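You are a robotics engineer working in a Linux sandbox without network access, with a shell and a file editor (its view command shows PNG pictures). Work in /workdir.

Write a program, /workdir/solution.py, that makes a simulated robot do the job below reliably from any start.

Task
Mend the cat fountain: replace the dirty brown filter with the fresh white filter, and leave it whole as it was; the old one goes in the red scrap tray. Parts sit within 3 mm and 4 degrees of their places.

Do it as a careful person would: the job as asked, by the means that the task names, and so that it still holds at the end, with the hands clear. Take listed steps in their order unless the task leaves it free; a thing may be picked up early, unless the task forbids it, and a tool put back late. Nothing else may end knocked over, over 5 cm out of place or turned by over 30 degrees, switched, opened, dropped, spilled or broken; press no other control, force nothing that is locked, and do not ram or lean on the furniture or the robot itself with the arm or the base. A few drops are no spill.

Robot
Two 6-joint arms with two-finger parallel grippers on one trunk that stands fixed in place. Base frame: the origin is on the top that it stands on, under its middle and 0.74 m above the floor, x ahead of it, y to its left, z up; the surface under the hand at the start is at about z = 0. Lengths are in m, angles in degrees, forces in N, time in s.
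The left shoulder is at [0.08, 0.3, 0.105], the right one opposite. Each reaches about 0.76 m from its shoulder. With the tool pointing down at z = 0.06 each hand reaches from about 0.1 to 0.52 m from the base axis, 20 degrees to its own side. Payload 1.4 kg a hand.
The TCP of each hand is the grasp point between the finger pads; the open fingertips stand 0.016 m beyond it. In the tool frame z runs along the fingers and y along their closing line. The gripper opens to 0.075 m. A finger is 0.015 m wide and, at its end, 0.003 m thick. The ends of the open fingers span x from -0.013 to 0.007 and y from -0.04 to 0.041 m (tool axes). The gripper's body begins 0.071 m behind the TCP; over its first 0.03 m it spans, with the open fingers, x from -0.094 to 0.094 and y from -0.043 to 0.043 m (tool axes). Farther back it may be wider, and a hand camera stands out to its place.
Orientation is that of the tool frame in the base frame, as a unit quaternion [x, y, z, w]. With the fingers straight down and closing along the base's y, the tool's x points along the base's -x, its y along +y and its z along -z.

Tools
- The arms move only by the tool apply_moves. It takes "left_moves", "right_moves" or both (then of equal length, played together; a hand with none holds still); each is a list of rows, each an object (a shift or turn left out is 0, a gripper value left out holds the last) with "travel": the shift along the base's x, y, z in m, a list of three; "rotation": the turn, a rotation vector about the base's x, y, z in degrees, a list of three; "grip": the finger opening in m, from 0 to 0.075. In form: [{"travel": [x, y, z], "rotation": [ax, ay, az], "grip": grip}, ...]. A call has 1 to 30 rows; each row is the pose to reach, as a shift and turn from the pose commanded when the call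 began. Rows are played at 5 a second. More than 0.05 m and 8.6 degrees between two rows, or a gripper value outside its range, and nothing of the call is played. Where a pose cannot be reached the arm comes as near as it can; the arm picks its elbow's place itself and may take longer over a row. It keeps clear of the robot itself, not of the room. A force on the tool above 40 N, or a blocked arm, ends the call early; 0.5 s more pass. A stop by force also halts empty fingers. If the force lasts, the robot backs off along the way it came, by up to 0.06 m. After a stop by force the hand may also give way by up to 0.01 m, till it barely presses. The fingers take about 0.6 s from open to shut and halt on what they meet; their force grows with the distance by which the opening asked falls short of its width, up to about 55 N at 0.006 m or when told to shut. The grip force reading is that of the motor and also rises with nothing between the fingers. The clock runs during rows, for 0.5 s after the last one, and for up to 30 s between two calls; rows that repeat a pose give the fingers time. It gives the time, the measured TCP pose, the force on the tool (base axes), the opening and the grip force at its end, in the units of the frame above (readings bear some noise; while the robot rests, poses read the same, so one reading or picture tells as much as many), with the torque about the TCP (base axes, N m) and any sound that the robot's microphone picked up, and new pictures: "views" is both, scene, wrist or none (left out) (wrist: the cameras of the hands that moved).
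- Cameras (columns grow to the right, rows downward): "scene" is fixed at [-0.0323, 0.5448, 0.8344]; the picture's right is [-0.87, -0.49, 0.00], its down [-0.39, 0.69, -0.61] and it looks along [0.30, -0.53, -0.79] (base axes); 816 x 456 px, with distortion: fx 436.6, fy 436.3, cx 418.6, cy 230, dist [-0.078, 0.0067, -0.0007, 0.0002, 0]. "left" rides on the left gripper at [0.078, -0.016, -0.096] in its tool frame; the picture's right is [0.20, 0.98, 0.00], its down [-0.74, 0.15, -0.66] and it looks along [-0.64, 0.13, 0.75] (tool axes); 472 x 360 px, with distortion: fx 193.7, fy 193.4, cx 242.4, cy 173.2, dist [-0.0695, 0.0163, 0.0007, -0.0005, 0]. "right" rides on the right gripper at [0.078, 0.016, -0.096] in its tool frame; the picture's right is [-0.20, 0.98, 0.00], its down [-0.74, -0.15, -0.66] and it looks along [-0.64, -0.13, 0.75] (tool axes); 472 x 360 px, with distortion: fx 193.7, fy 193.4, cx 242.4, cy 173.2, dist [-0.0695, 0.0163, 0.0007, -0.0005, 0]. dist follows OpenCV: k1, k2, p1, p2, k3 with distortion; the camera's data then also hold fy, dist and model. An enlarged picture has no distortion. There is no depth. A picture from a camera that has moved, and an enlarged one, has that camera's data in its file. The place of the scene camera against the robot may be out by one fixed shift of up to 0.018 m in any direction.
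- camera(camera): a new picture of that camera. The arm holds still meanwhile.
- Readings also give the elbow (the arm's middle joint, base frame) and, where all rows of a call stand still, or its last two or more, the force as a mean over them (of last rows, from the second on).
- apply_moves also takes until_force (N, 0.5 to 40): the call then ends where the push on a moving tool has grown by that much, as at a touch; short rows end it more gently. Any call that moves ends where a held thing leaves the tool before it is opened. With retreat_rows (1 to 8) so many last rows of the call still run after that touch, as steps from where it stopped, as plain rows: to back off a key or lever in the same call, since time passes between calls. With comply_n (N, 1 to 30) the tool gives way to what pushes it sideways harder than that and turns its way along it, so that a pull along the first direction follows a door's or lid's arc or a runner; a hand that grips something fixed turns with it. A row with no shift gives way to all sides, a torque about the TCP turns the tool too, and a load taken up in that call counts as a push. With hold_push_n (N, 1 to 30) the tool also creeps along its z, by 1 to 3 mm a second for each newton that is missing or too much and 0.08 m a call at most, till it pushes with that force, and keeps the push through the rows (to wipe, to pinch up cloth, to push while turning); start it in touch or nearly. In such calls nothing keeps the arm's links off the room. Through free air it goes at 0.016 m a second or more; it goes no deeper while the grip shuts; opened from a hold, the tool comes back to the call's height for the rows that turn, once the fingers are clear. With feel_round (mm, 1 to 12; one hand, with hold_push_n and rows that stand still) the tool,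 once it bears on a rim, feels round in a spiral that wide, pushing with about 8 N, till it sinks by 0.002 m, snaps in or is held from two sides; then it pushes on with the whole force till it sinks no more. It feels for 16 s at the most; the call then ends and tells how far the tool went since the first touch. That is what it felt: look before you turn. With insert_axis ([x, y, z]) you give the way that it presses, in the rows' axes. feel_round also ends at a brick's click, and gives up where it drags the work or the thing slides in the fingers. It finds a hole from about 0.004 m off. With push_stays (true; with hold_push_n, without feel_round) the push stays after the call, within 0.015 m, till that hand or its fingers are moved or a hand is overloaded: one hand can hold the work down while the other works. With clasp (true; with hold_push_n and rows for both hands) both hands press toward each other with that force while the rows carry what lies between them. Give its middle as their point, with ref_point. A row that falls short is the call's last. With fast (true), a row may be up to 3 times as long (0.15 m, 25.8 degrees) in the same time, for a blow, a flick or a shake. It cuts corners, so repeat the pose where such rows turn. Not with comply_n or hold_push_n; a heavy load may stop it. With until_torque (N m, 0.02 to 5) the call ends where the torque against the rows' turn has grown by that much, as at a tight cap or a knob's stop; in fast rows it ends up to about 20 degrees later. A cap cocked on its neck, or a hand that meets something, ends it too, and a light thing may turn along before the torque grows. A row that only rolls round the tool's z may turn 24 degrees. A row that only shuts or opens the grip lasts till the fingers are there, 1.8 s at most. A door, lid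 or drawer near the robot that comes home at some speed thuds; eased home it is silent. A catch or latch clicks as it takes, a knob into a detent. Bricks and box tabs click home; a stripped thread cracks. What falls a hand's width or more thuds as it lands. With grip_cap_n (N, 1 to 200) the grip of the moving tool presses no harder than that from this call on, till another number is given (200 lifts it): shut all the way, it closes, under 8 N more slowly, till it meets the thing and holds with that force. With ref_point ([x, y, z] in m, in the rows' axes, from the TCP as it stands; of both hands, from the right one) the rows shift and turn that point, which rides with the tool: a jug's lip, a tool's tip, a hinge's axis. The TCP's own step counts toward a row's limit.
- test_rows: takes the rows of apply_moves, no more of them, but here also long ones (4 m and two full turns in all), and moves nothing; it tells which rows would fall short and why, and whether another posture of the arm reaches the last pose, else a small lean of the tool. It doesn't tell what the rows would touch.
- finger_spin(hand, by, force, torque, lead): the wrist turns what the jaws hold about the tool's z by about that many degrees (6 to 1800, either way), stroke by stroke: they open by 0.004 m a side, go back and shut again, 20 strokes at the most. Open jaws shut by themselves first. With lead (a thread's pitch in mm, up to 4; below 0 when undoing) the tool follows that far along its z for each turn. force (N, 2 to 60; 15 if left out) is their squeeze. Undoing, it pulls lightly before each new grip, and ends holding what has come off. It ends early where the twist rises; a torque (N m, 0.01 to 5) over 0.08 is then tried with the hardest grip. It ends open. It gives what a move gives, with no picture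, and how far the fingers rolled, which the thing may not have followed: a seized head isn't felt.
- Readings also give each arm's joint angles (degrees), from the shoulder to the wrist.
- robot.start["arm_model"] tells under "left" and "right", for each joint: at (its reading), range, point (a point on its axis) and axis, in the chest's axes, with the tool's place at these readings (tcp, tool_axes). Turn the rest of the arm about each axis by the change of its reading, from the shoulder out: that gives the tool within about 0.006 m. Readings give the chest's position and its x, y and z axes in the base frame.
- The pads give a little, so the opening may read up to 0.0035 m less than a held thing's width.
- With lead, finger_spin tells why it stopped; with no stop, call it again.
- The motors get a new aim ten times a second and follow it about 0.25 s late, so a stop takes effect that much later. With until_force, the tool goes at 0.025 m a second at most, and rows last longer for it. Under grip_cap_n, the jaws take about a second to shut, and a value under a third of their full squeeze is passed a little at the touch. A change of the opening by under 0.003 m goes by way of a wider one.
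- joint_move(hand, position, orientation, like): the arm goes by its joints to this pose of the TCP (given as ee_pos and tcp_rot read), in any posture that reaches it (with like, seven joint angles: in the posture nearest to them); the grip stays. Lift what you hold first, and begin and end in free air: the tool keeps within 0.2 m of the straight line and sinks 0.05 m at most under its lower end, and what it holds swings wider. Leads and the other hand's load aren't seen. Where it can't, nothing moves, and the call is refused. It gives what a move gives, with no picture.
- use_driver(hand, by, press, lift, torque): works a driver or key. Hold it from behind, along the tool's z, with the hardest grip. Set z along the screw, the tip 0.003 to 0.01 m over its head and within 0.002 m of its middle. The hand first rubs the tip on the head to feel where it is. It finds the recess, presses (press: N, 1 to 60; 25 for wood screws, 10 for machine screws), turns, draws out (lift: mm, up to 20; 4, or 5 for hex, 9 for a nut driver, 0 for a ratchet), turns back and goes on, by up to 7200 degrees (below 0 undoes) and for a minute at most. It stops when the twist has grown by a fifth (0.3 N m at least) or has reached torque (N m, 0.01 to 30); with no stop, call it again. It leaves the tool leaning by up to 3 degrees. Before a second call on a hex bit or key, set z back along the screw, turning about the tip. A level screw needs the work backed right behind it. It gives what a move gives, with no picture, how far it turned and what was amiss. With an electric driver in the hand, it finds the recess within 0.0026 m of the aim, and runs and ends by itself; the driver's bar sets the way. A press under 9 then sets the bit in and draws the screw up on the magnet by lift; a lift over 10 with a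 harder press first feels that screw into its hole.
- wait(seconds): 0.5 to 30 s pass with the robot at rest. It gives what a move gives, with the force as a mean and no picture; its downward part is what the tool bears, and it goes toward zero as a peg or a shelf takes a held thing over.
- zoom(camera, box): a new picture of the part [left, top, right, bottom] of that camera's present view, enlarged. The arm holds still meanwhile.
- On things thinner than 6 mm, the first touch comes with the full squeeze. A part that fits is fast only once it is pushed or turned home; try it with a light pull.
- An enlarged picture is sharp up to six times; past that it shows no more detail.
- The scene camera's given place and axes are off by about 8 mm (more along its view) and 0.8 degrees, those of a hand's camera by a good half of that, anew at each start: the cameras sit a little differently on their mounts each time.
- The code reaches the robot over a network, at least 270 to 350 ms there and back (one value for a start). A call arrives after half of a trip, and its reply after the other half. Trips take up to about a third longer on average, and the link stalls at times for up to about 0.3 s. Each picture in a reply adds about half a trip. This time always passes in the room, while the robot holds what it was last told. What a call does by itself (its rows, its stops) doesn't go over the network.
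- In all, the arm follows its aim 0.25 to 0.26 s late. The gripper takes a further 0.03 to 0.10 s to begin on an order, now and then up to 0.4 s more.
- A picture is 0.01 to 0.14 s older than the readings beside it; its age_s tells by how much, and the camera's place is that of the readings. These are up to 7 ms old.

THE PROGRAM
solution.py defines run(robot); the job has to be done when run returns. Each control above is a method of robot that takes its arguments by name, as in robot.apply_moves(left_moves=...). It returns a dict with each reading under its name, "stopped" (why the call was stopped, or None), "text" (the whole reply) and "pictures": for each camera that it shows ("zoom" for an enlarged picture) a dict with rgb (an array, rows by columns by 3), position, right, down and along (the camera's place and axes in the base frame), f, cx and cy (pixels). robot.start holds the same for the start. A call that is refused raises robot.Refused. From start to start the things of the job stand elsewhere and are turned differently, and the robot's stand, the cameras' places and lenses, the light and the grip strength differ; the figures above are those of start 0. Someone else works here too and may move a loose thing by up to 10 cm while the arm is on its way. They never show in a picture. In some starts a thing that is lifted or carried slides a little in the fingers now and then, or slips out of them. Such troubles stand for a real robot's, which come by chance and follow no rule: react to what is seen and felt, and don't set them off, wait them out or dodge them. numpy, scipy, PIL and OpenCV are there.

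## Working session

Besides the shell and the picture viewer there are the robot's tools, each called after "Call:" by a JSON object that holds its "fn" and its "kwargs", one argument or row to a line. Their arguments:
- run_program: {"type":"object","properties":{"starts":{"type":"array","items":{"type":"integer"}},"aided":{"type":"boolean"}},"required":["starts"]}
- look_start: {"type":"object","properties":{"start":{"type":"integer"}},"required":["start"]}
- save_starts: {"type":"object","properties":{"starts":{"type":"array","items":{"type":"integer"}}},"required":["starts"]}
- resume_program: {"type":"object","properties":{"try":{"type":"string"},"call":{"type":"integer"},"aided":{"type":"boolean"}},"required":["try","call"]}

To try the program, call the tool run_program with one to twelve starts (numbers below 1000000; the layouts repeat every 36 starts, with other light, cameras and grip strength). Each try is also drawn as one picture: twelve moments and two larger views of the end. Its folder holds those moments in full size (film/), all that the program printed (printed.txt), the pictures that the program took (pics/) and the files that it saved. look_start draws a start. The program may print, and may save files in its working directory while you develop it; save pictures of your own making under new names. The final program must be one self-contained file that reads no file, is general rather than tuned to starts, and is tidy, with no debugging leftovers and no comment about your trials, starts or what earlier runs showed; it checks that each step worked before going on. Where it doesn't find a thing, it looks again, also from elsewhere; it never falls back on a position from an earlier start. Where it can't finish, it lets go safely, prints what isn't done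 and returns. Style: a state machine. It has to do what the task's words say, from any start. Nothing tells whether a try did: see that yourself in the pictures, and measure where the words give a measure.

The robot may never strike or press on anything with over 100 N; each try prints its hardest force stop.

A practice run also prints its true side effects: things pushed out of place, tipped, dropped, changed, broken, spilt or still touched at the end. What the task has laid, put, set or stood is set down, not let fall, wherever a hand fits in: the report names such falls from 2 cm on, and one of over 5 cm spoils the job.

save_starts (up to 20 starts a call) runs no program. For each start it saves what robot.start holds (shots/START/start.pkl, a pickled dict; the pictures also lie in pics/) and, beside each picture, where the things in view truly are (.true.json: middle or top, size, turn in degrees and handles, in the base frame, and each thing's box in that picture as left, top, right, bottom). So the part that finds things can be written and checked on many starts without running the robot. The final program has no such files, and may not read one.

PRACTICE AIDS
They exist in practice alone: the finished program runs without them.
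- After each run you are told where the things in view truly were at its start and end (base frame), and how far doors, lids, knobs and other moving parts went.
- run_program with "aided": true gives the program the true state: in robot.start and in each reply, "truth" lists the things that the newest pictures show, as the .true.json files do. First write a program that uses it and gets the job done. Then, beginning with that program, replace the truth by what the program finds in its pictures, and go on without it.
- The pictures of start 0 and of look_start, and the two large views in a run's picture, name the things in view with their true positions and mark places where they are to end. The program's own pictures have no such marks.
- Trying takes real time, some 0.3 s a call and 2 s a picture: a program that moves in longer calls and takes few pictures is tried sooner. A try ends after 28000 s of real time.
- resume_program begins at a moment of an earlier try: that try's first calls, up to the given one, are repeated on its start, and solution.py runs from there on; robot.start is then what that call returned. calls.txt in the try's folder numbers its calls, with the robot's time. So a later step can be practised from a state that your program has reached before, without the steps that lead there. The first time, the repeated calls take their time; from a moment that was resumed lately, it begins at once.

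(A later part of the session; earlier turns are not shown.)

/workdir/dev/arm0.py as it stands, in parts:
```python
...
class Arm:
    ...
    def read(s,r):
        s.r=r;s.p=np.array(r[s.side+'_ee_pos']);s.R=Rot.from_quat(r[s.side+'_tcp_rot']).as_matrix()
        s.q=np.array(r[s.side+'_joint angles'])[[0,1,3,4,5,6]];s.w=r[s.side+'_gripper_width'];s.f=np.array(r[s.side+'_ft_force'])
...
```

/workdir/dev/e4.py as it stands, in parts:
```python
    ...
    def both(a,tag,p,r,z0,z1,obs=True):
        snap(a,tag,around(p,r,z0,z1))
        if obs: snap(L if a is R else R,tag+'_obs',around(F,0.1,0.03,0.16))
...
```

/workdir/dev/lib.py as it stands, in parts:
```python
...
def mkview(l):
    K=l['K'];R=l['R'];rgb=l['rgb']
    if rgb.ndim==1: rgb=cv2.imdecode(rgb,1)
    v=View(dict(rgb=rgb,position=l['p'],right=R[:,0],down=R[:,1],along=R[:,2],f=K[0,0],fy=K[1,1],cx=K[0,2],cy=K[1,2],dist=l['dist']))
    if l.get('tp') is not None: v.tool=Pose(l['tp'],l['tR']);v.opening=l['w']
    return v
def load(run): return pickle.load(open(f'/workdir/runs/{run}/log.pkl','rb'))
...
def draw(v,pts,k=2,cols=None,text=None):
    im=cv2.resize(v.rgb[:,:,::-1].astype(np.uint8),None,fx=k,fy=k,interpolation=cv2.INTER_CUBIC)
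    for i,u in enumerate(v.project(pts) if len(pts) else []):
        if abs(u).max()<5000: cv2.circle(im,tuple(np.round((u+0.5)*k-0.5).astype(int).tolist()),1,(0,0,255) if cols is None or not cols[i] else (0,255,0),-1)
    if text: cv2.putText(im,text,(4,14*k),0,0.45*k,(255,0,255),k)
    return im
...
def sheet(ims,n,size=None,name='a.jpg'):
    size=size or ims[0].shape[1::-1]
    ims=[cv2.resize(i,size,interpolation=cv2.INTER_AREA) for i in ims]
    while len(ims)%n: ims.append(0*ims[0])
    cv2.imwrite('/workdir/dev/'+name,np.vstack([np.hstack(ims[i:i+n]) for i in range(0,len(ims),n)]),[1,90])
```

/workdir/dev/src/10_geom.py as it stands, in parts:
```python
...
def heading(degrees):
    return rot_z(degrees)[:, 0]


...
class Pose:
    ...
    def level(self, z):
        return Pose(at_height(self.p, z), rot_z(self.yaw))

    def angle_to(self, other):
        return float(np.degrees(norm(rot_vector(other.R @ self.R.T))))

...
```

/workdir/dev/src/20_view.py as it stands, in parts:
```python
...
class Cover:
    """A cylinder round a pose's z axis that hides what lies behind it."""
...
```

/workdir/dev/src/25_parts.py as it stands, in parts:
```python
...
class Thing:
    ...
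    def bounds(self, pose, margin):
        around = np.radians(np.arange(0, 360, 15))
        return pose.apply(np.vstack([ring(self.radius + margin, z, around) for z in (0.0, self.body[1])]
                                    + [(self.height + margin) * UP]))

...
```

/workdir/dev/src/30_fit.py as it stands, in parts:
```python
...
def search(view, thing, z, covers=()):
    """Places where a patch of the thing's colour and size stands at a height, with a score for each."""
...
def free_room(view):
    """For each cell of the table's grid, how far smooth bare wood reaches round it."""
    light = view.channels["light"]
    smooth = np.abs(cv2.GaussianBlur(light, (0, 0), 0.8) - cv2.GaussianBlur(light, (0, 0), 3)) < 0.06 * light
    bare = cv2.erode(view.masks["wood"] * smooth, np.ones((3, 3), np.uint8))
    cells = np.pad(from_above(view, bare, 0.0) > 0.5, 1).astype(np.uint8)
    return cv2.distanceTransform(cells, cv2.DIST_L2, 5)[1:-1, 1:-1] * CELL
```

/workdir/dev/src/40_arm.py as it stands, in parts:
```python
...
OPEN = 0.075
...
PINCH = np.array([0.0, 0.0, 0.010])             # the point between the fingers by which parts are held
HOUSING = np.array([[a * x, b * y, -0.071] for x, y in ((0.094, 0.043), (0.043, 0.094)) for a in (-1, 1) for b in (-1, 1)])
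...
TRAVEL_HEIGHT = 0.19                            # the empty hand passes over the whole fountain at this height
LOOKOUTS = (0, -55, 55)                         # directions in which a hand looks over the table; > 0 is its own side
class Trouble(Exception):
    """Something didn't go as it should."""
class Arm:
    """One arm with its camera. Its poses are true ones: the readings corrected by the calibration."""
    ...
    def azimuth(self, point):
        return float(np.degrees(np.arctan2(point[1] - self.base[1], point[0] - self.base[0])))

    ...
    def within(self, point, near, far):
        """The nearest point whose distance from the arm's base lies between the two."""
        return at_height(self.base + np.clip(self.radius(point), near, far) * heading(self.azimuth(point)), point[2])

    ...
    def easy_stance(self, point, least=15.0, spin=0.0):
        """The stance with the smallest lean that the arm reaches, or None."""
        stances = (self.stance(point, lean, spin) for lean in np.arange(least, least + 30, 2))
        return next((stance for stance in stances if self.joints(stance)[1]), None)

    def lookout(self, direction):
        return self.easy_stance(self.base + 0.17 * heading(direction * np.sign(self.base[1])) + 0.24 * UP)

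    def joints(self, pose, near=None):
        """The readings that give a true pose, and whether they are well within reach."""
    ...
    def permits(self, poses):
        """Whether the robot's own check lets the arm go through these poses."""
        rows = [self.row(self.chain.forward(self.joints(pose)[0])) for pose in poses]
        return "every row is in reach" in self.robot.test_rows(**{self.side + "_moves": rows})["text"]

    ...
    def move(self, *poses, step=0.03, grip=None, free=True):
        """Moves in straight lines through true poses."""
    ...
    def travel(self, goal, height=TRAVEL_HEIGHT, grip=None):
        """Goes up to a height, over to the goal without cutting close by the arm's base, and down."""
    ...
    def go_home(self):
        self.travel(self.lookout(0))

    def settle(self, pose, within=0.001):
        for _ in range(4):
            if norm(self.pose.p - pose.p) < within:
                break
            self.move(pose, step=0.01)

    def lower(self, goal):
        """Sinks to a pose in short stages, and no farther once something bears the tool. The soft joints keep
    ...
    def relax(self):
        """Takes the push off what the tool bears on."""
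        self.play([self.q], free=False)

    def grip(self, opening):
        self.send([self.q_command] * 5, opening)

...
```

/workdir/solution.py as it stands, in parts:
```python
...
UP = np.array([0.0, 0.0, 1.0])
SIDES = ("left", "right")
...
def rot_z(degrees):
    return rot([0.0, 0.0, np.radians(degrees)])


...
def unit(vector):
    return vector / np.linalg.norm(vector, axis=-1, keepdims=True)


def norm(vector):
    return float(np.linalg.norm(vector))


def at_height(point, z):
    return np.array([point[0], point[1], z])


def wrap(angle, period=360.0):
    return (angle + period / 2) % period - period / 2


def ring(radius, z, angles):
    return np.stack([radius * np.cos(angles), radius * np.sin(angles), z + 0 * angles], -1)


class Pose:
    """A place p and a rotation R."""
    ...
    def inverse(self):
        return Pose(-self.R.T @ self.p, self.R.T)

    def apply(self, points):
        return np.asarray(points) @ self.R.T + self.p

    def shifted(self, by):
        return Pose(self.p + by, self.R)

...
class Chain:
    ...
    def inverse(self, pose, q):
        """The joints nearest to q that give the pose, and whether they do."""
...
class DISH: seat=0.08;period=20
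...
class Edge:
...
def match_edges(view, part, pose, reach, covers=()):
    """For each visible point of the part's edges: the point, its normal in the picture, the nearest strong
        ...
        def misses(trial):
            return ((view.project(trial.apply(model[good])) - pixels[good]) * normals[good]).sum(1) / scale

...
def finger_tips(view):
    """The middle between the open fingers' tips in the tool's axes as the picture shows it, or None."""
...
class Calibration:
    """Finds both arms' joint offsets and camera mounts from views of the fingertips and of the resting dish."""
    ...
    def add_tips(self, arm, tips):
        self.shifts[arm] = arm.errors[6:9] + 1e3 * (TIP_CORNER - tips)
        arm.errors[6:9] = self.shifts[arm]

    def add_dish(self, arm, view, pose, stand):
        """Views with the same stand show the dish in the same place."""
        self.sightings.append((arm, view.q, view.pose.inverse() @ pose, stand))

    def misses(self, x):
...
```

```bash
cd /workdir/dev
sed -i 's/self.base + 0.17 \* heading(direction \* np.sign(self.base\[1\])) + 0.24 \* UP/self.base + 0.18 * heading(direction * np.sign(self.base[1])) + 0.21 * UP/' src/40_arm.py
cat > src/60_plan.py <<'E'


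# ---------------------------------------------------------------- planning

CARRY_HEIGHT = 0.14     # a carried part's foot passes over the pipe at this height


def gripping(arm, part, pose, lean, spin):
    """The tool's pose that holds the part by its hub, tilted as the part is."""
    pinch = pose.apply(part.grip * UP)
    R = pose.R @ rot_z(-pose.yaw) @ arm.stance(pinch, lean, spin).R
    return Pose(pinch - R @ PINCH, R)


def clears_fountain(tool, fountain):
    housing = tool.apply(HOUSING) - fountain
    return not ((np.hypot(*housing[:, :2].T) < BASIN.radius + 0.015) & (housing[:, 2] < BASIN.body[1] + 0.012)).any()


def plan_grip(arm, part, pose, goal, fountain, turn_free):
    """The easiest way for the arm to take the part from its pose to the goal, or None: the part's pose in the
    tool's axes, and the goal, turned as it suits (by the part's period, or any way if turn_free)."""
    @lru_cache(maxsize=None)
    def ends(lean, spin, at_goal):
        end = goal if at_goal else pose
        low = gripping(arm, part, end, lean, spin)
        high = gripping(arm, part, end.level(CARRY_HEIGHT), lean, spin)
        return [high, low, high] if clears_fountain(low, fountain) and arm.joints(high)[1] and arm.joints(low)[1] else []

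    swing = arm.azimuth(goal.p) - arm.azimuth(pose.p)
    first, step = (swing, 10.0) if turn_free else (wrap(goal.yaw - pose.yaw), part.period)
    options = []
    for lean, spin, periods in product((15, 11, 19, 7, 23, 27, 31), range(-60, 61, 10), range(-9, 10)):
        turn = first + periods * step
        goal_spin = round(wrap(spin + turn - swing))
        if abs(goal_spin) <= 60:
            unlike_before = periods != 0 and part is not FRESH_FILTER and not turn_free
            cost = abs(lean - 15) + 0.15 * abs(spin) + 0.25 * abs(goal_spin) + 20 * unlike_before
            options.append((cost, lean, spin, goal_spin, turn))
    checks = 0
    for _, lean, spin, goal_spin, turn in sorted(options):
        if ends(lean, spin, False) and ends(lean, goal_spin, True):
            if arm.permits(ends(lean, spin, False) + ends(lean, goal_spin, True)):
                return gripping(arm, part, pose, lean, spin).inverse() @ pose, Pose(goal.p, rot_z(pose.yaw + turn))
            checks += 1
            if checks > 60:
                break
    return None


def watch_pose(arm, fountain):
    """Where the arm's camera sees the basin and a part over it from the side, or None."""
    for turn in (0, 25, -25, 50, -50):
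        direction = arm.azimuth(fountain) + turn
        point = arm.within(fountain - 0.16 * heading(direction) + 0.26 * UP, 0.0, 0.42)
        if arm.radius(point) > 0.14:
            pose = arm.easy_stance(point, 36, direction - arm.azimuth(point))
            if pose:
                return pose
    return None


def parking_spot(arm, part, room, fountain):
    """The best place on bare table for the part, or None. The dish gets the first choice."""
    from_base, from_fountain = TABLE - arm.base, TABLE - fountain
    radius, distance = np.linalg.norm(from_base, axis=-1), np.linalg.norm(from_fountain, axis=-1)
    past_fountain = np.abs(np.cross(unit(from_base), fountain - arm.base)[..., 2]) < 0.17
    usable = (radius > 0.235) & (radius < 0.43) & (distance > 0.24) & (from_base[..., 0] > 0) & ~past_fountain
    cost = 0.3 * distance + np.abs(radius - 0.29) + 2 * np.maximum(from_fountain[..., 0] - 0.03, 0)
    for each in (DISH, DAISY):
        spare = room - each.radius
        merit = np.where(usable & (spare > 0.025), 4 * np.minimum(spare, 0.06) - cost, -np.inf)
        spot = TABLE[np.unravel_index(merit.argmax(), merit.shape)] if merit.max() > -np.inf else None
        if each is part:
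            return spot
        if spot is not None:
            room = np.minimum(room, np.linalg.norm(TABLE - spot, axis=-1) - each.radius - 0.025)
E
cat > src/70_job.py <<'E'


# ---------------------------------------------------------------- the job

State = Enum("State", "WAKE CALIBRATE SURVEY PLAN APPROACH GRASP LIFT CARRY SET_DOWN THREAD RELEASE CHECK INSPECT "
                      "FIND GIVE_UP DONE")
ASIDE, IN_TRAY, ON_PIPE = "aside", "into the tray", "onto the pipe"
STEPS = ((DAISY, ASIDE), (DISH, ASIDE), (DIRTY_FILTER, IN_TRAY),
         (FRESH_FILTER, ON_PIPE), (DISH, ON_PIPE), (DAISY, ON_PIPE))
MOST_TROUBLES = 7       # for one step


class Job:
    """The state machine. Each state is the method of the same name, which returns the next state."""

    def __init__(self, robot):
        self.robot = robot
        self.arms = [Arm(robot, side) for side in SIDES]
        self.calibrated = False
        self.poses = {}                                     # where each thing was last seen
        self.stack = [BASIN, DIRTY_FILTER, DISH, DAISY]     # what the fountain consists of at present
        self.yaws = {}                                      # how the parts sat in the fountain
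        self.rests = {}                                     # for each part, a place on the table or the tray
        self.todo = list(STEPS)
        self.troubles = Counter()
        self.arm, self.holding = self.arms[0], False
        self.in_hand = self.goal = None                     # the part's pose in the tool's axes, and where it is to go

    def run(self):
        state = State.WAKE
        while state is not State.DONE:
            try:
                state = getattr(self, state.name.lower())()
            except (Trouble, self.robot.Refused) as trouble:
                print(f"{state.name}: {trouble}")
                state = self.after_trouble()

    def after_trouble(self):
        self.troubles[len(self.todo)] += 1
        if self.troubles[len(self.todo)] > MOST_TROUBLES:
            return State.GIVE_UP
        if not self.calibrated:
            return State.WAKE
        if FRESH_FILTER not in self.poses or TRAY not in self.poses:
            return State.SURVEY
        if not self.todo:
            return State.INSPECT
        return State.LIFT if self.holding else State.FIND

    @property
    def part(self):
        return self.todo[0][0]

    @property
    def destination(self):
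        return self.todo[0][1]

    @property
    def fountain(self):
        return self.poses[BASIN].p

    @property
    def held_pose(self):
        return self.arm.pose @ self.in_hand

    def other(self, arm):
        return self.arms[arm is self.arms[0]]

    def tool_for(self, pose):
        return pose @ self.in_hand.inverse()

    def covers(self):
        return self.part.covers(self.held_pose) if self.holding else []

    # ---- seeing

    def note(self, thing, pose):
        """Remembers a thing's pose; the parts of the fountain go with each other."""
        if thing in self.stack and abs(pose.p[2] - thing.seat) < 0.01 or not self.calibrated:
            for each in self.stack:
                self.poses[each] = Pose(pose.p, self.poses.get(each, pose).R).level(each.seat)
        self.poses[thing] = pose if thing.grip else pose.level(0.0)
        return pose

    def sight(self, arm, thing, guess=None, rough=False):
        """The pose of a thing that stands about where it is thought to, or None."""
        guess = guess or self.poses[thing]
        view = arm.look(thing.bounds(guess, 0.03 if rough else 0.012))
        pose = measure(view, thing, guess, rough, self.covers())
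        if not pose and not rough:
            pose = measure(view, thing, guess, True, self.covers())
        if pose and -0.04 < pose.p[2] < 0.15 and pose.tilt < 40:
            return self.note(thing, pose)
        return None

    def spot(self, arm, thing):
        """The pose of a thing that is anywhere in the camera's present view, or None."""
        last = self.poses.get(thing)
        pose = last and self.sight(arm, thing)
        if pose:
            return pose
        view = arm.look()
        heights = {thing.seat} if thing in self.stack or not thing.grip else {0.0, thing.seat, DISH.seat + 0.01}
        places = [place for z in heights for place in search(view, thing, z, self.covers())]
        places.sort(key=lambda place: -place[0] - 0.3 * bool(last and norm((place[1] - last.p)[:2]) < 0.13))
        for _, point in places[:4]:
            pose = self.sight(arm, thing, Pose(point, last.level(0.0).R if last else None), rough=True)
            if pose:
                return pose
        return None

    def find(self, thing=None):
        raise NotImplementedError

    def seek(self, thing):
        """Looks for a thing with the free hands, from near where it was and then all over the table."""
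        arms = [arm for arm in self.arms if not (self.holding and arm is self.arm)]
        last = self.poses.get(thing)
        if last:
            arms.sort(key=lambda arm: arm.radius(last.p))
        for arm in arms:
            if not self.holding:
                self.other(arm).go_home()
            stances = [arm.lookout(direction) for direction in LOOKOUTS]
            if last:
                near = at_height(arm.within(last.p, 0.0, arm.radius(last.p) - 0.07), 0.2)
                stances.insert(0, arm.easy_stance(arm.within(near, 0.17, 0.42)))
            for stance in stances:
                arm.travel(stance)
                if self.spot(arm, thing):
                    return arm
        raise Trouble(f"the {thing.name} is nowhere to be seen")

    def check_hold(self):
        """Makes sure that the part is still in the fingers, and measures how it sits there."""
        part, guess = self.part, self.held_pose
        if self.arm.opening < part.width - 0.008:
            self.holding = False
            raise Trouble(f"the {part.name} slipped out of the fingers")
        view = self.arm.look(part.bounds(guess, 0.012))
        pose = measure(view, part, guess) or measure(view, part, guess, rough=True)
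        if pose:
            self.in_hand = self.arm.pose.inverse() @ pose
        self.poses[part] = self.held_pose

    # ---- states: getting ready

    def wake(self):
        """Raises the hands, and finds where each camera sits against its fingertips."""
        self.calibration = Calibration(self.arms)
        for arm in self.arms:
            arm.errors = np.zeros(12)
            arm.travel(arm.easy_stance(at_height(arm.pose.p, 0.2)), 0.0, grip=OPEN)
            arm.go_home()
        for arm in self.arms:
            for direction in LOOKOUTS:
                arm.travel(arm.lookout(direction))
                view = arm.look(arm.pose.apply([[0, y, z] for y in (-0.05, 0.05) for z in (-0.005, 0.035)]))
                tips = finger_tips(view, arm.pose, arm.opening)
                if tips is not None:
                    self.calibration.add_tips(arm, tips)
                    break
            else:
                raise Trouble(f"the {arm.side} camera doesn't show the fingertips")
        return State.CALIBRATE

    def calibrate(self):
        """Finds the fountain, and corrects both arms' readings by looking at its dish from several sides."""
        self.seek(DISH)
        for arm in sorted(self.arms, key=lambda arm: arm.radius(self.fountain)):
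            self.other(arm).go_home()
            for offset in ([-0.1, 0.06, 0.22], [0.0, 0.0, 0.195], [-0.06, -0.06, 0.19], None):
                if offset:
                    point = self.fountain + rot_z(arm.azimuth(self.fountain)) @ offset
                    stance = arm.easy_stance(arm.within(point, 0.15, 0.46 + offset[0] / 2))
                else:
                    stance = watch_pose(arm, self.fountain)
                if stance is None:
                    continue
                arm.travel(stance)
                dish = self.sight(arm, DISH, rough=True) or self.spot(arm, DISH)
                if not dish:
                    raise Trouble("the dish is out of sight")
                dish, agreed = self.calibration.add_dish(arm, dish)
                if not agreed:
                    raise Trouble("the views of the dish don't agree")
                self.note(DISH, dish)
            arm.go_home()
        self.calibrated = True
        return State.SURVEY

    def survey(self):
        """Makes sure of the fresh filter and the tray before the fountain is opened."""
        self.seek(FRESH_FILTER)
        self.seek(TRAY)
        return State.PLAN

    # ---- states: moving one part

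    def plan(self):
        """Chooses the arm, the grip and the goal for the next step."""
        part, pose = self.part, self.poses[self.part]
        goal = {ON_PIPE: Pose(at_height(self.fountain, part.seat), rot_z(self.yaws.get(part, 0.0))),
                IN_TRAY: self.poses[TRAY].level(TRAY_FLOOR), ASIDE: pose}[self.destination]
        for arm in sorted(self.arms, key=lambda arm: max(arm.radius(pose.p), arm.radius(goal.p))):
            if arm.radius(pose.p) > 0.53:
                continue
            self.other(arm).go_home()
            if self.destination == ASIDE:
                spot = self.free_spot(arm, part)
                if spot is None:
                    continue
                goal = Pose(spot)
            plan = plan_grip(arm, part, pose, goal, self.fountain, self.destination != ON_PIPE)
            if plan:
                self.arm, (self.in_hand, self.goal) = arm, plan
                self.rests[part] = self.goal if self.destination != ON_PIPE else self.rests.get(part, pose)
                return State.APPROACH
        raise Trouble(f"neither arm can take the {part.name} {self.destination}")

    def free_spot(self, arm, part):
        room = 0.0
        for direction in (55, 15):
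            arm.travel(arm.lookout(direction))
            room = np.maximum(room, free_room(arm.look()))
        return parking_spot(arm, part, room, self.fountain)

    def approach(self):
        """Brings the open hand over the part, and looks whether it is still there."""
        arm, part, planned = self.arm, self.part, self.poses[self.part]
        tool = self.tool_for(planned)
        above = self.tool_for(planned.level(planned.p[2] + 0.08))
        above.p[2] = max(min(above.p[2], TRAVEL_HEIGHT - 0.025), tool.p[2] + 0.04)
        arm.travel(above, grip=part.width + 0.028)
        pose = self.spot(arm, part)
        if not pose:
            raise Trouble(f"the {part.name} isn't where it was")
        if norm(pose.p - planned.p) > 0.012 or pose.angle_to(planned) > 5:
            return State.PLAN
        return State.GRASP

    def grasp(self):
        """Goes down round the hub, centres on it by sight, and grips."""
        arm, part = self.arm, self.part
        for lift in (0.025, 0.0, 0.0, 0.0):
            planned = self.poses[part]
            tool = self.tool_for(planned @ Pose(lift * UP))
            if lift == 0 and norm(arm.pose.p - tool.p) < 0.001:
                break
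            if arm.pose.p[2] - tool.p[2] > 0.004 and arm.lower(tool) > 0.007:
                raise Trouble(f"the hand met something over the {part.name}")
            arm.settle(tool)
            pose = self.sight(arm, part)
            if not pose or norm(pose.p - planned.p) > 0.008:
                raise Trouble(f"the {part.name} has moved")
        if part in self.stack:
            self.yaws.setdefault(FRESH_FILTER if part is DIRTY_FILTER else part, self.poses[part].yaw)
        arm.grip(0.0)
        if abs(arm.opening - part.width) > 0.005:
            raise Trouble(f"the fingers missed the {part.name}")
        self.in_hand, self.holding = arm.pose.inverse() @ self.poses[part], True
        self.stack = [each for each in self.stack if each is not part]
        return State.LIFT

    def lift(self):
        """Draws the part straight up till it is clear of everything."""
        if self.arm.opening > self.part.width - 0.008:
            pose = self.held_pose
            self.arm.move(self.tool_for(Pose(at_height(pose.p, CARRY_HEIGHT), pose.R)), step=0.008)
        self.check_hold()
        return State.CARRY

    def carry_to(self, point, height=CARRY_HEIGHT):
        """Carries the part level, turned as it is to end."""
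        clear = self.tool_for(self.goal.level(CARRY_HEIGHT)).p[2]
        self.arm.travel(self.tool_for(Pose(at_height(point, height), self.goal.R)), clear)

    def carry(self):
        """Takes the part over its goal, after another look at that goal."""
        arm, part = self.arm, self.part
        if self.destination != ASIDE:
            base = TRAY if self.destination == IN_TRAY else DISH if part is DAISY else BASIN
            eye = self.other(arm) if base is BASIN else arm
            if eye is arm:
                point = self.poses[base].p
                self.carry_to(arm.within(point, 0.0, max(arm.radius(point) - 0.06, 0.18)))
                self.check_hold()
            else:
                self.watch()
            if not self.spot(eye, base):
                self.carry_to(arm.lookout(0).p)
                self.seek(base)
                self.other(arm).go_home()
                if eye is not arm:
                    self.watch()
            self.goal = Pose(at_height(self.poses[base].p, self.goal.p[2]), self.goal.R)
        self.carry_to(self.goal.p)
        self.check_hold()
        return State.THREAD if self.destination == ON_PIPE else State.SET_DOWN

    def watch(self):
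        eye = self.other(self.arm)
        stance = watch_pose(eye, self.fountain)
        if stance is None:
            raise Trouble("the free hand can't watch the basin")
        eye.travel(stance)

    def set_down(self):
        """Lowers the part till the table or the tray bears it."""
        arm = self.arm
        arm.move(self.tool_for(self.goal.shifted(0.05 * UP)), step=0.015)
        self.check_hold()
        arm.settle(self.tool_for(self.goal.shifted(0.045 * UP)), 0.002)
        for depth in (0.005, 0.01, 0.015):
            short = arm.lower(self.tool_for(self.goal.shifted(-depth * UP)))
            if short > 0.004:
                break
        if short - depth > 0.012:
            raise Trouble(f"something is in the way of the {self.part.name}")
        return State.RELEASE

    def on_pipe_axis(self):
        """The held part's pose in axes that stand at the pipe's foot, from one picture of both."""
        arm, part = self.arm, self.part
        eye, base = (arm, DISH) if part is DAISY else (self.other(arm), BASIN)
        if arm.opening < part.width - 0.008:
            self.check_hold()
        guess = self.held_pose
        view = eye.look(np.vstack([part.bounds(guess, 0.008), base.bounds(self.poses[base], -0.02 * (base is DISH))]))
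        pose = measure(view, part, guess)
        under = measure(view, base, self.poses[base], covers=part.covers(pose or guess))
        if not pose or not under:
            raise Trouble(f"the {part.name} and the {base.name} aren't both in sight")
        self.note(base, under)
        return (under @ Pose(-base.seat * UP, rot_z(-under.yaw))).inverse() @ pose

    def thread(self):
        """Centres the bore just over the pipe, tries whether it goes on, and slides the part down to its seat."""
        arm, part = self.arm, self.part
        mouth = BASIN.height - part.bore

        def tool_to(seen, point):
            """The tool's pose that takes the part from where it is seen to a point in the same axes, upright."""
            held = self.held_pose
            upright = rot_z(wrap(self.goal.yaw - held.yaw)) @ rot_z(seen.yaw) @ seen.R.T @ held.R
            return self.tool_for(Pose(held.p + point - seen.p, upright))

        seen = self.on_pipe_axis()
        for aim in [np.zeros(3), np.zeros(3), *ring(0.0015, 0.0, np.radians([0, 120, 240, 60, 180, 300]))]:
            for _ in range(6):
                centred = norm((seen.p - aim)[:2]) < 0.002
                if norm((seen.p - aim)[:2]) < 0.0007 and seen.p[2] < mouth + 0.005 and seen.tilt < 1.2:
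                    break
                arm.move(tool_to(seen, aim + (mouth + (0.003 if centred else 0.006)) * UP), step=0.005)
                seen = self.on_pipe_axis()
            arm.lower(tool_to(seen, aim + (mouth - 0.009) * UP))
            seen = self.on_pipe_axis()
            if seen.p[2] < mouth - 0.0035 and norm(seen.p[:2]) < 0.003:
                break
            arm.move(tool_to(seen, at_height(seen.p, mouth + 0.006)), step=0.005, free=False)
            self.check_hold()
            seen = self.on_pipe_axis()
        else:
            raise Trouble(f"the {part.name} doesn't go onto the pipe")
        arm.lower(tool_to(seen, at_height(seen.p, part.seat - 0.004)))
        return State.RELEASE

    def release(self):
        """Lets the part go where it rests, and rises."""
        arm, part = self.arm, self.part
        arm.relax()
        self.poses[part] = self.held_pose
        self.let_go()
        self.other(arm).go_home()
        return State.CHECK

    def let_go(self):
        self.arm.grip(self.part.width + 0.028)
        self.holding = False
        self.arm.move(self.arm.pose.shifted(0.035 * UP), step=0.01)

    def seated(self, part, pose):
        return abs(pose.p[2] - part.seat) < 0.003 and pose.tilt < 3

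    def in_tray(self, pose):
        offset = self.poses[TRAY].inverse().apply(pose.p)
        return bool((np.abs(offset) < [0.032, 0.024, 0.016]).all()) and pose.tilt < 5

    def check(self):
        """Looks whether the part lies as it should."""
        arm, part = self.arm, self.part
        pose = self.spot(arm, part)
        if not pose:
            raise Trouble(f"the {part.name} isn't where it was let go")
        if self.destination == ON_PIPE:
            good = self.seated(part, pose)
        elif self.destination == IN_TRAY:
            self.seek(TRAY)
            good = self.in_tray(pose)
        else:
            good = pose.p[2] < 0.015 and pose.tilt < 8
        if not good:
            raise Trouble(f"the {part.name} doesn't lie as it should")
        if self.destination == ON_PIPE:
            self.stack.append(part)
            self.note(part, pose)
        self.todo.pop(0)
        return State.PLAN if self.todo else State.INSPECT

    def find(self):
        """Takes the empty hand away, and looks for the part wherever it is."""
        self.let_go()
        self.seek(self.part)
        return State.PLAN

    # ---- states: ending

    def inspect(self):
        """Looks over the finished work, and takes the hands clear."""
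        self.seek(TRAY)
        self.seek(DIRTY_FILTER)
        if not self.in_tray(self.poses[DIRTY_FILTER]):
            self.todo.append((DIRTY_FILTER, IN_TRAY))
            raise Trouble("the dirty filter is out of the tray")
        for arm in self.arms:
            arm.go_home()
        print("The fountain is whole, with the fresh filter in it; the dirty one lies in the tray.")
        return State.DONE

    def give_up(self):
        print("Not done: " + "; ".join(f"{part.name} {where}" for part, where in self.todo))
        return State.DONE


def run(robot):
    Job(robot).run()
E
python3 - <<'E'
s=open('/workdir/dev/src/70_job.py').read()
s=s.replace('''    def find(self, thing=None):
        raise NotImplementedError

''','')
open('/workdir/dev/src/70_job.py','w').write(s)
E
cat > logger.py <<'E'


# ================================================================ development only
import pickle, traceback
np.set_printoptions(suppress=True, linewidth=200, precision=1)
LOG = []; OUT = open('log.txt', 'w'); CTX = dict(state='', truth={}, calls=0, time=0)
def say(*a): print(*a, file=OUT, flush=True)
def ps(p): return 'None' if not p else '%s tilt %.1f yaw %.1f' % (p.p * 1e3, p.tilt, p.yaw)
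TN = {'basin': 'fountain basin', 'dish': 'blue fountain dish', 'daisy': 'daisy spout', 'fresh filter': 'fresh white filter', 'dirty filter': 'dirty brown filter', 'tray': 'red scrap tray'}
def tr(name):
    t = CTX['truth'].get(TN[name])
    return '' if not t else '  [true %s z %s tilt %s yaw %s]' % ([round(1e3 * c) for c in t['centre'][:2]], round(1e3 * t['foot_top_z'][0]), t['tilt'], t['yaw'])
class Spy:
    def __init__(self, robot): self.r = robot; self.start = robot.start; self.Refused = robot.Refused
    def __getattr__(self, name):
        def call(**k):
            r = getattr(self.r, name)(**k); CTX['calls'] += 1; CTX['time'] = r.get('time_s', CTX['time'])
            if 'truth' in r and name in ('camera', 'zoom'): CTX['truth'] = {t['name']: t for t in r['truth'] if 'centre' in t}
            if r.get('stopped') or (name == 'apply_moves' and ('short' in r['text'] or 'sound' in r['text'] or 'heard' in r['text'])): say('   !!', name, r.get('stopped'), '|', ' / '.join(l for l in r['text'].split('\n') if not l.startswith(('left_', 'right_', 'chest', 'time')))[:400])
            if name == 'test_rows' and 'every row' not in r['text']: say('   test:', r['text'][:200])
            return r
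        return call
_look = Arm.look
def look(self, points=None):
    v = _look(self, points); v.n = len(LOG); t = self.pose
    LOG.append(dict(tag='%d %s' % (v.n, CTX['state']), side=self.side, rgb=cv2.imencode('.png', v.rgb.astype(np.uint8))[1].ravel(), K=v.K, dist=v.dist, p=v.pose.p, R=v.pose.R, tp=t.p, tR=t.R, w=self.opening, truth=CTX['truth'], fits=[], zoom=points is not None))
    return v
Arm.look = look
_measure = measure
def measure(view, thing, guess, rough=False, covers=()):
    p = _measure(view, thing, guess, rough, covers)
    LOG[view.n]['fits'].append(dict(name=thing.name, guess=(guess.p, guess.R), rough=rough, covers=[(c.pose.p, c.pose.R, c.radius, c.low, c.high) for c in covers], pose=p and (p.p, p.R)))
    say('   #%d %s %s%s: %s%s%s' % (view.n, LOG[view.n]['side'][0], thing.name, '~' * rough, ps(p), ' d=%s' % ((p.p - guess.p) * 1e3) if p else ' guess %s' % (guess.p * 1e3), tr(thing.name)))
    return p
def _wrap(cls, name, show):
    f = getattr(cls, name)
    def g(self, *a, **k):
        r = f(self, *a, **k); say(show(self, a, r)); return r
    setattr(cls, name, g)
def _state(name):
    f = getattr(Job, name)
    def g(self):
        CTX['state'] = name
        say('%s %s  call %d t=%.0f' % (name.upper(), self.todo and (self.part.name, self.destination), CTX['calls'], CTX['time']))
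        try: return f(self)
        except Exception as e: say('  TROUBLE', repr(e)); raise
    setattr(Job, name, g)
for s in State:
    if s is not State.DONE: _state(s.name.lower())
_wrap(Calibration, 'add_dish', lambda s, a, r: '   cal %s %s worst %.1f' % (a[0].side, a[0].errors, np.abs(s.misses(np.concatenate([x.errors for x in s.arms]))).max()))
_wrap(Job, 'on_pipe_axis', lambda s, a, r: '  => %s' % ps(r))
_wrap(Arm, 'lower', lambda s, a, r: '   lower: off %s' % ((s.pose.p - a[0].p) * 1e3))
_wrap(Arm, 'grip', lambda s, a, r: '   grip %.4f -> %.4f' % (a[0], s.opening))
_plan = plan_grip
def plan_grip(arm, part, pose, goal, *a):
    r = _plan(arm, part, pose, goal, *a)
    say('   plan', arm.side, r and ('lean %.0f' % (180 - r[0].tilt), ps(r[1]), 'r %.2f %.2f' % (arm.radius(pose.p), arm.radius(goal.p))))
    return r
def run(robot):
    try: Job(Spy(robot)).run()
    except Exception: say(traceback.format_exc()); raise
    finally: say('END call %d t=%.0f pictures %d' % (CTX['calls'], CTX['time'], len(LOG))); pickle.dump(LOG, open('log.pkl', 'wb'))
E
cat > mk.sh <<'E'
#!/bin/bash
cd /workdir; if [ "$1" = final ]; then cat dev/src/*.py > solution.py; else cat dev/src/*.py dev/logger.py > solution.py; fi
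python3 -m py_compile solution.py && wc -l solution.py; python3 -m pyflakes solution.py 2>/dev/null
E
chmod +x mk.sh; ./mk.sh
cat > show.py <<'E'
exec(open('/workdir/dev/lib.py').read())
TH={t.name:t for t in (BASIN,DISH,DAISY,FRESH_FILTER,DIRTY_FILTER,TRAY)}
def covs(f): return [Cover(Pose(c[0],c[1]),*c[2:]) for c in f['covers']]
def pic(l):
    v=mkview(l);P=[];G=[]
    for f in l['fits']:
        if f['pose'] is not None:
            p=Pose(*f['pose']);m,n,px,g=match_edges(v,TH[f['name']],p,0.001,covs(f));P+=list(p.apply(m));G+=list(g)
    return draw(v,np.array(P),2,G,l['tag']+' '+l['side'][0]+' '+' '.join(f['name'][:5]+('' if f['pose'] is not None else '-') for f in l['fits']))
if __name__=='__main__':
    L=load(sys.argv[1]);idx=[]
    for a in sys.argv[2].split(','):
        a=[int(x) for x in a.split('-')];idx+=list(range(a[0],min(a[-1]+1,len(L))))
    n=2 if len(idx)<=4 else 3 if len(idx)<=6 else 4 if len(idx)<=12 else 5
    sheet([pic(L[i]) for i in idx],n,(1600//n,1600//n*360//472))
E
```

```text
1356 solution.py
```

Call:
{"fn": "run_program", "kwargs": {
  "starts": [1],
  "aided": true
}}

```text
start 1: the program ran to its end; ended at 676 s after 368 calls; force stops 0; side effects: none; picture: runs/010_start1/film.png
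truly, at the start (base frame, m): fountain basin middle [0.306, -0.006, 0.063], turned -64.0 degrees; fresh white filter middle [0.26, -0.307, 0.013], turned 177.0 degrees; blue fountain dish middle [0.306, -0.006, 0.095], turned -64.0 degrees; daisy spout middle [0.306, -0.006, 0.13], turned -64.0 degrees; scrap tray top [0.326, 0.287, 0.004], turned -93.0 degrees; red scrap tray middle [0.326, 0.287, 0.013], turned -93.0 degrees; leaflet middle [0.634, 0.024, 0.133], turned -90.0 degrees; can of pet food middle [0.65, 0.58, 0.055], turned -82.0 degrees
truly, at the end (base frame, m): fountain basin middle [0.306, -0.006, 0.063], turned -64.0 degrees; fresh white filter middle [0.306, -0.007, 0.069], turned -124.0 degrees; blue fountain dish middle [0.274, -0.542, 0.015], turned -162.0 degrees; daisy spout middle [0.057, -0.578, 0.018], turned 155.0 degrees; dirty brown filter middle [0.328, 0.289, 0.017], turned -19.0 degrees; scrap tray top [0.326, 0.287, 0.004], turned -93.0 degrees; red scrap tray middle [0.326, 0.287, 0.013], turned -93.0 degrees; leaflet middle [0.634, 0.024, 0.133], turned -90.0 degrees
CHECK: the fresh filter doesn't lie as it should
GRASP: the fresh filter has moved
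GRASP: the fresh filter has moved
GRASP: the fresh filter has moved
GRASP: the fresh filter has moved
GRASP: the fresh filter has moved
GRASP: the fresh filter has moved
GRASP: the fresh filter has moved
Not done: fresh filter onto the pipe; dish onto the pipe; daisy onto the pipe
```

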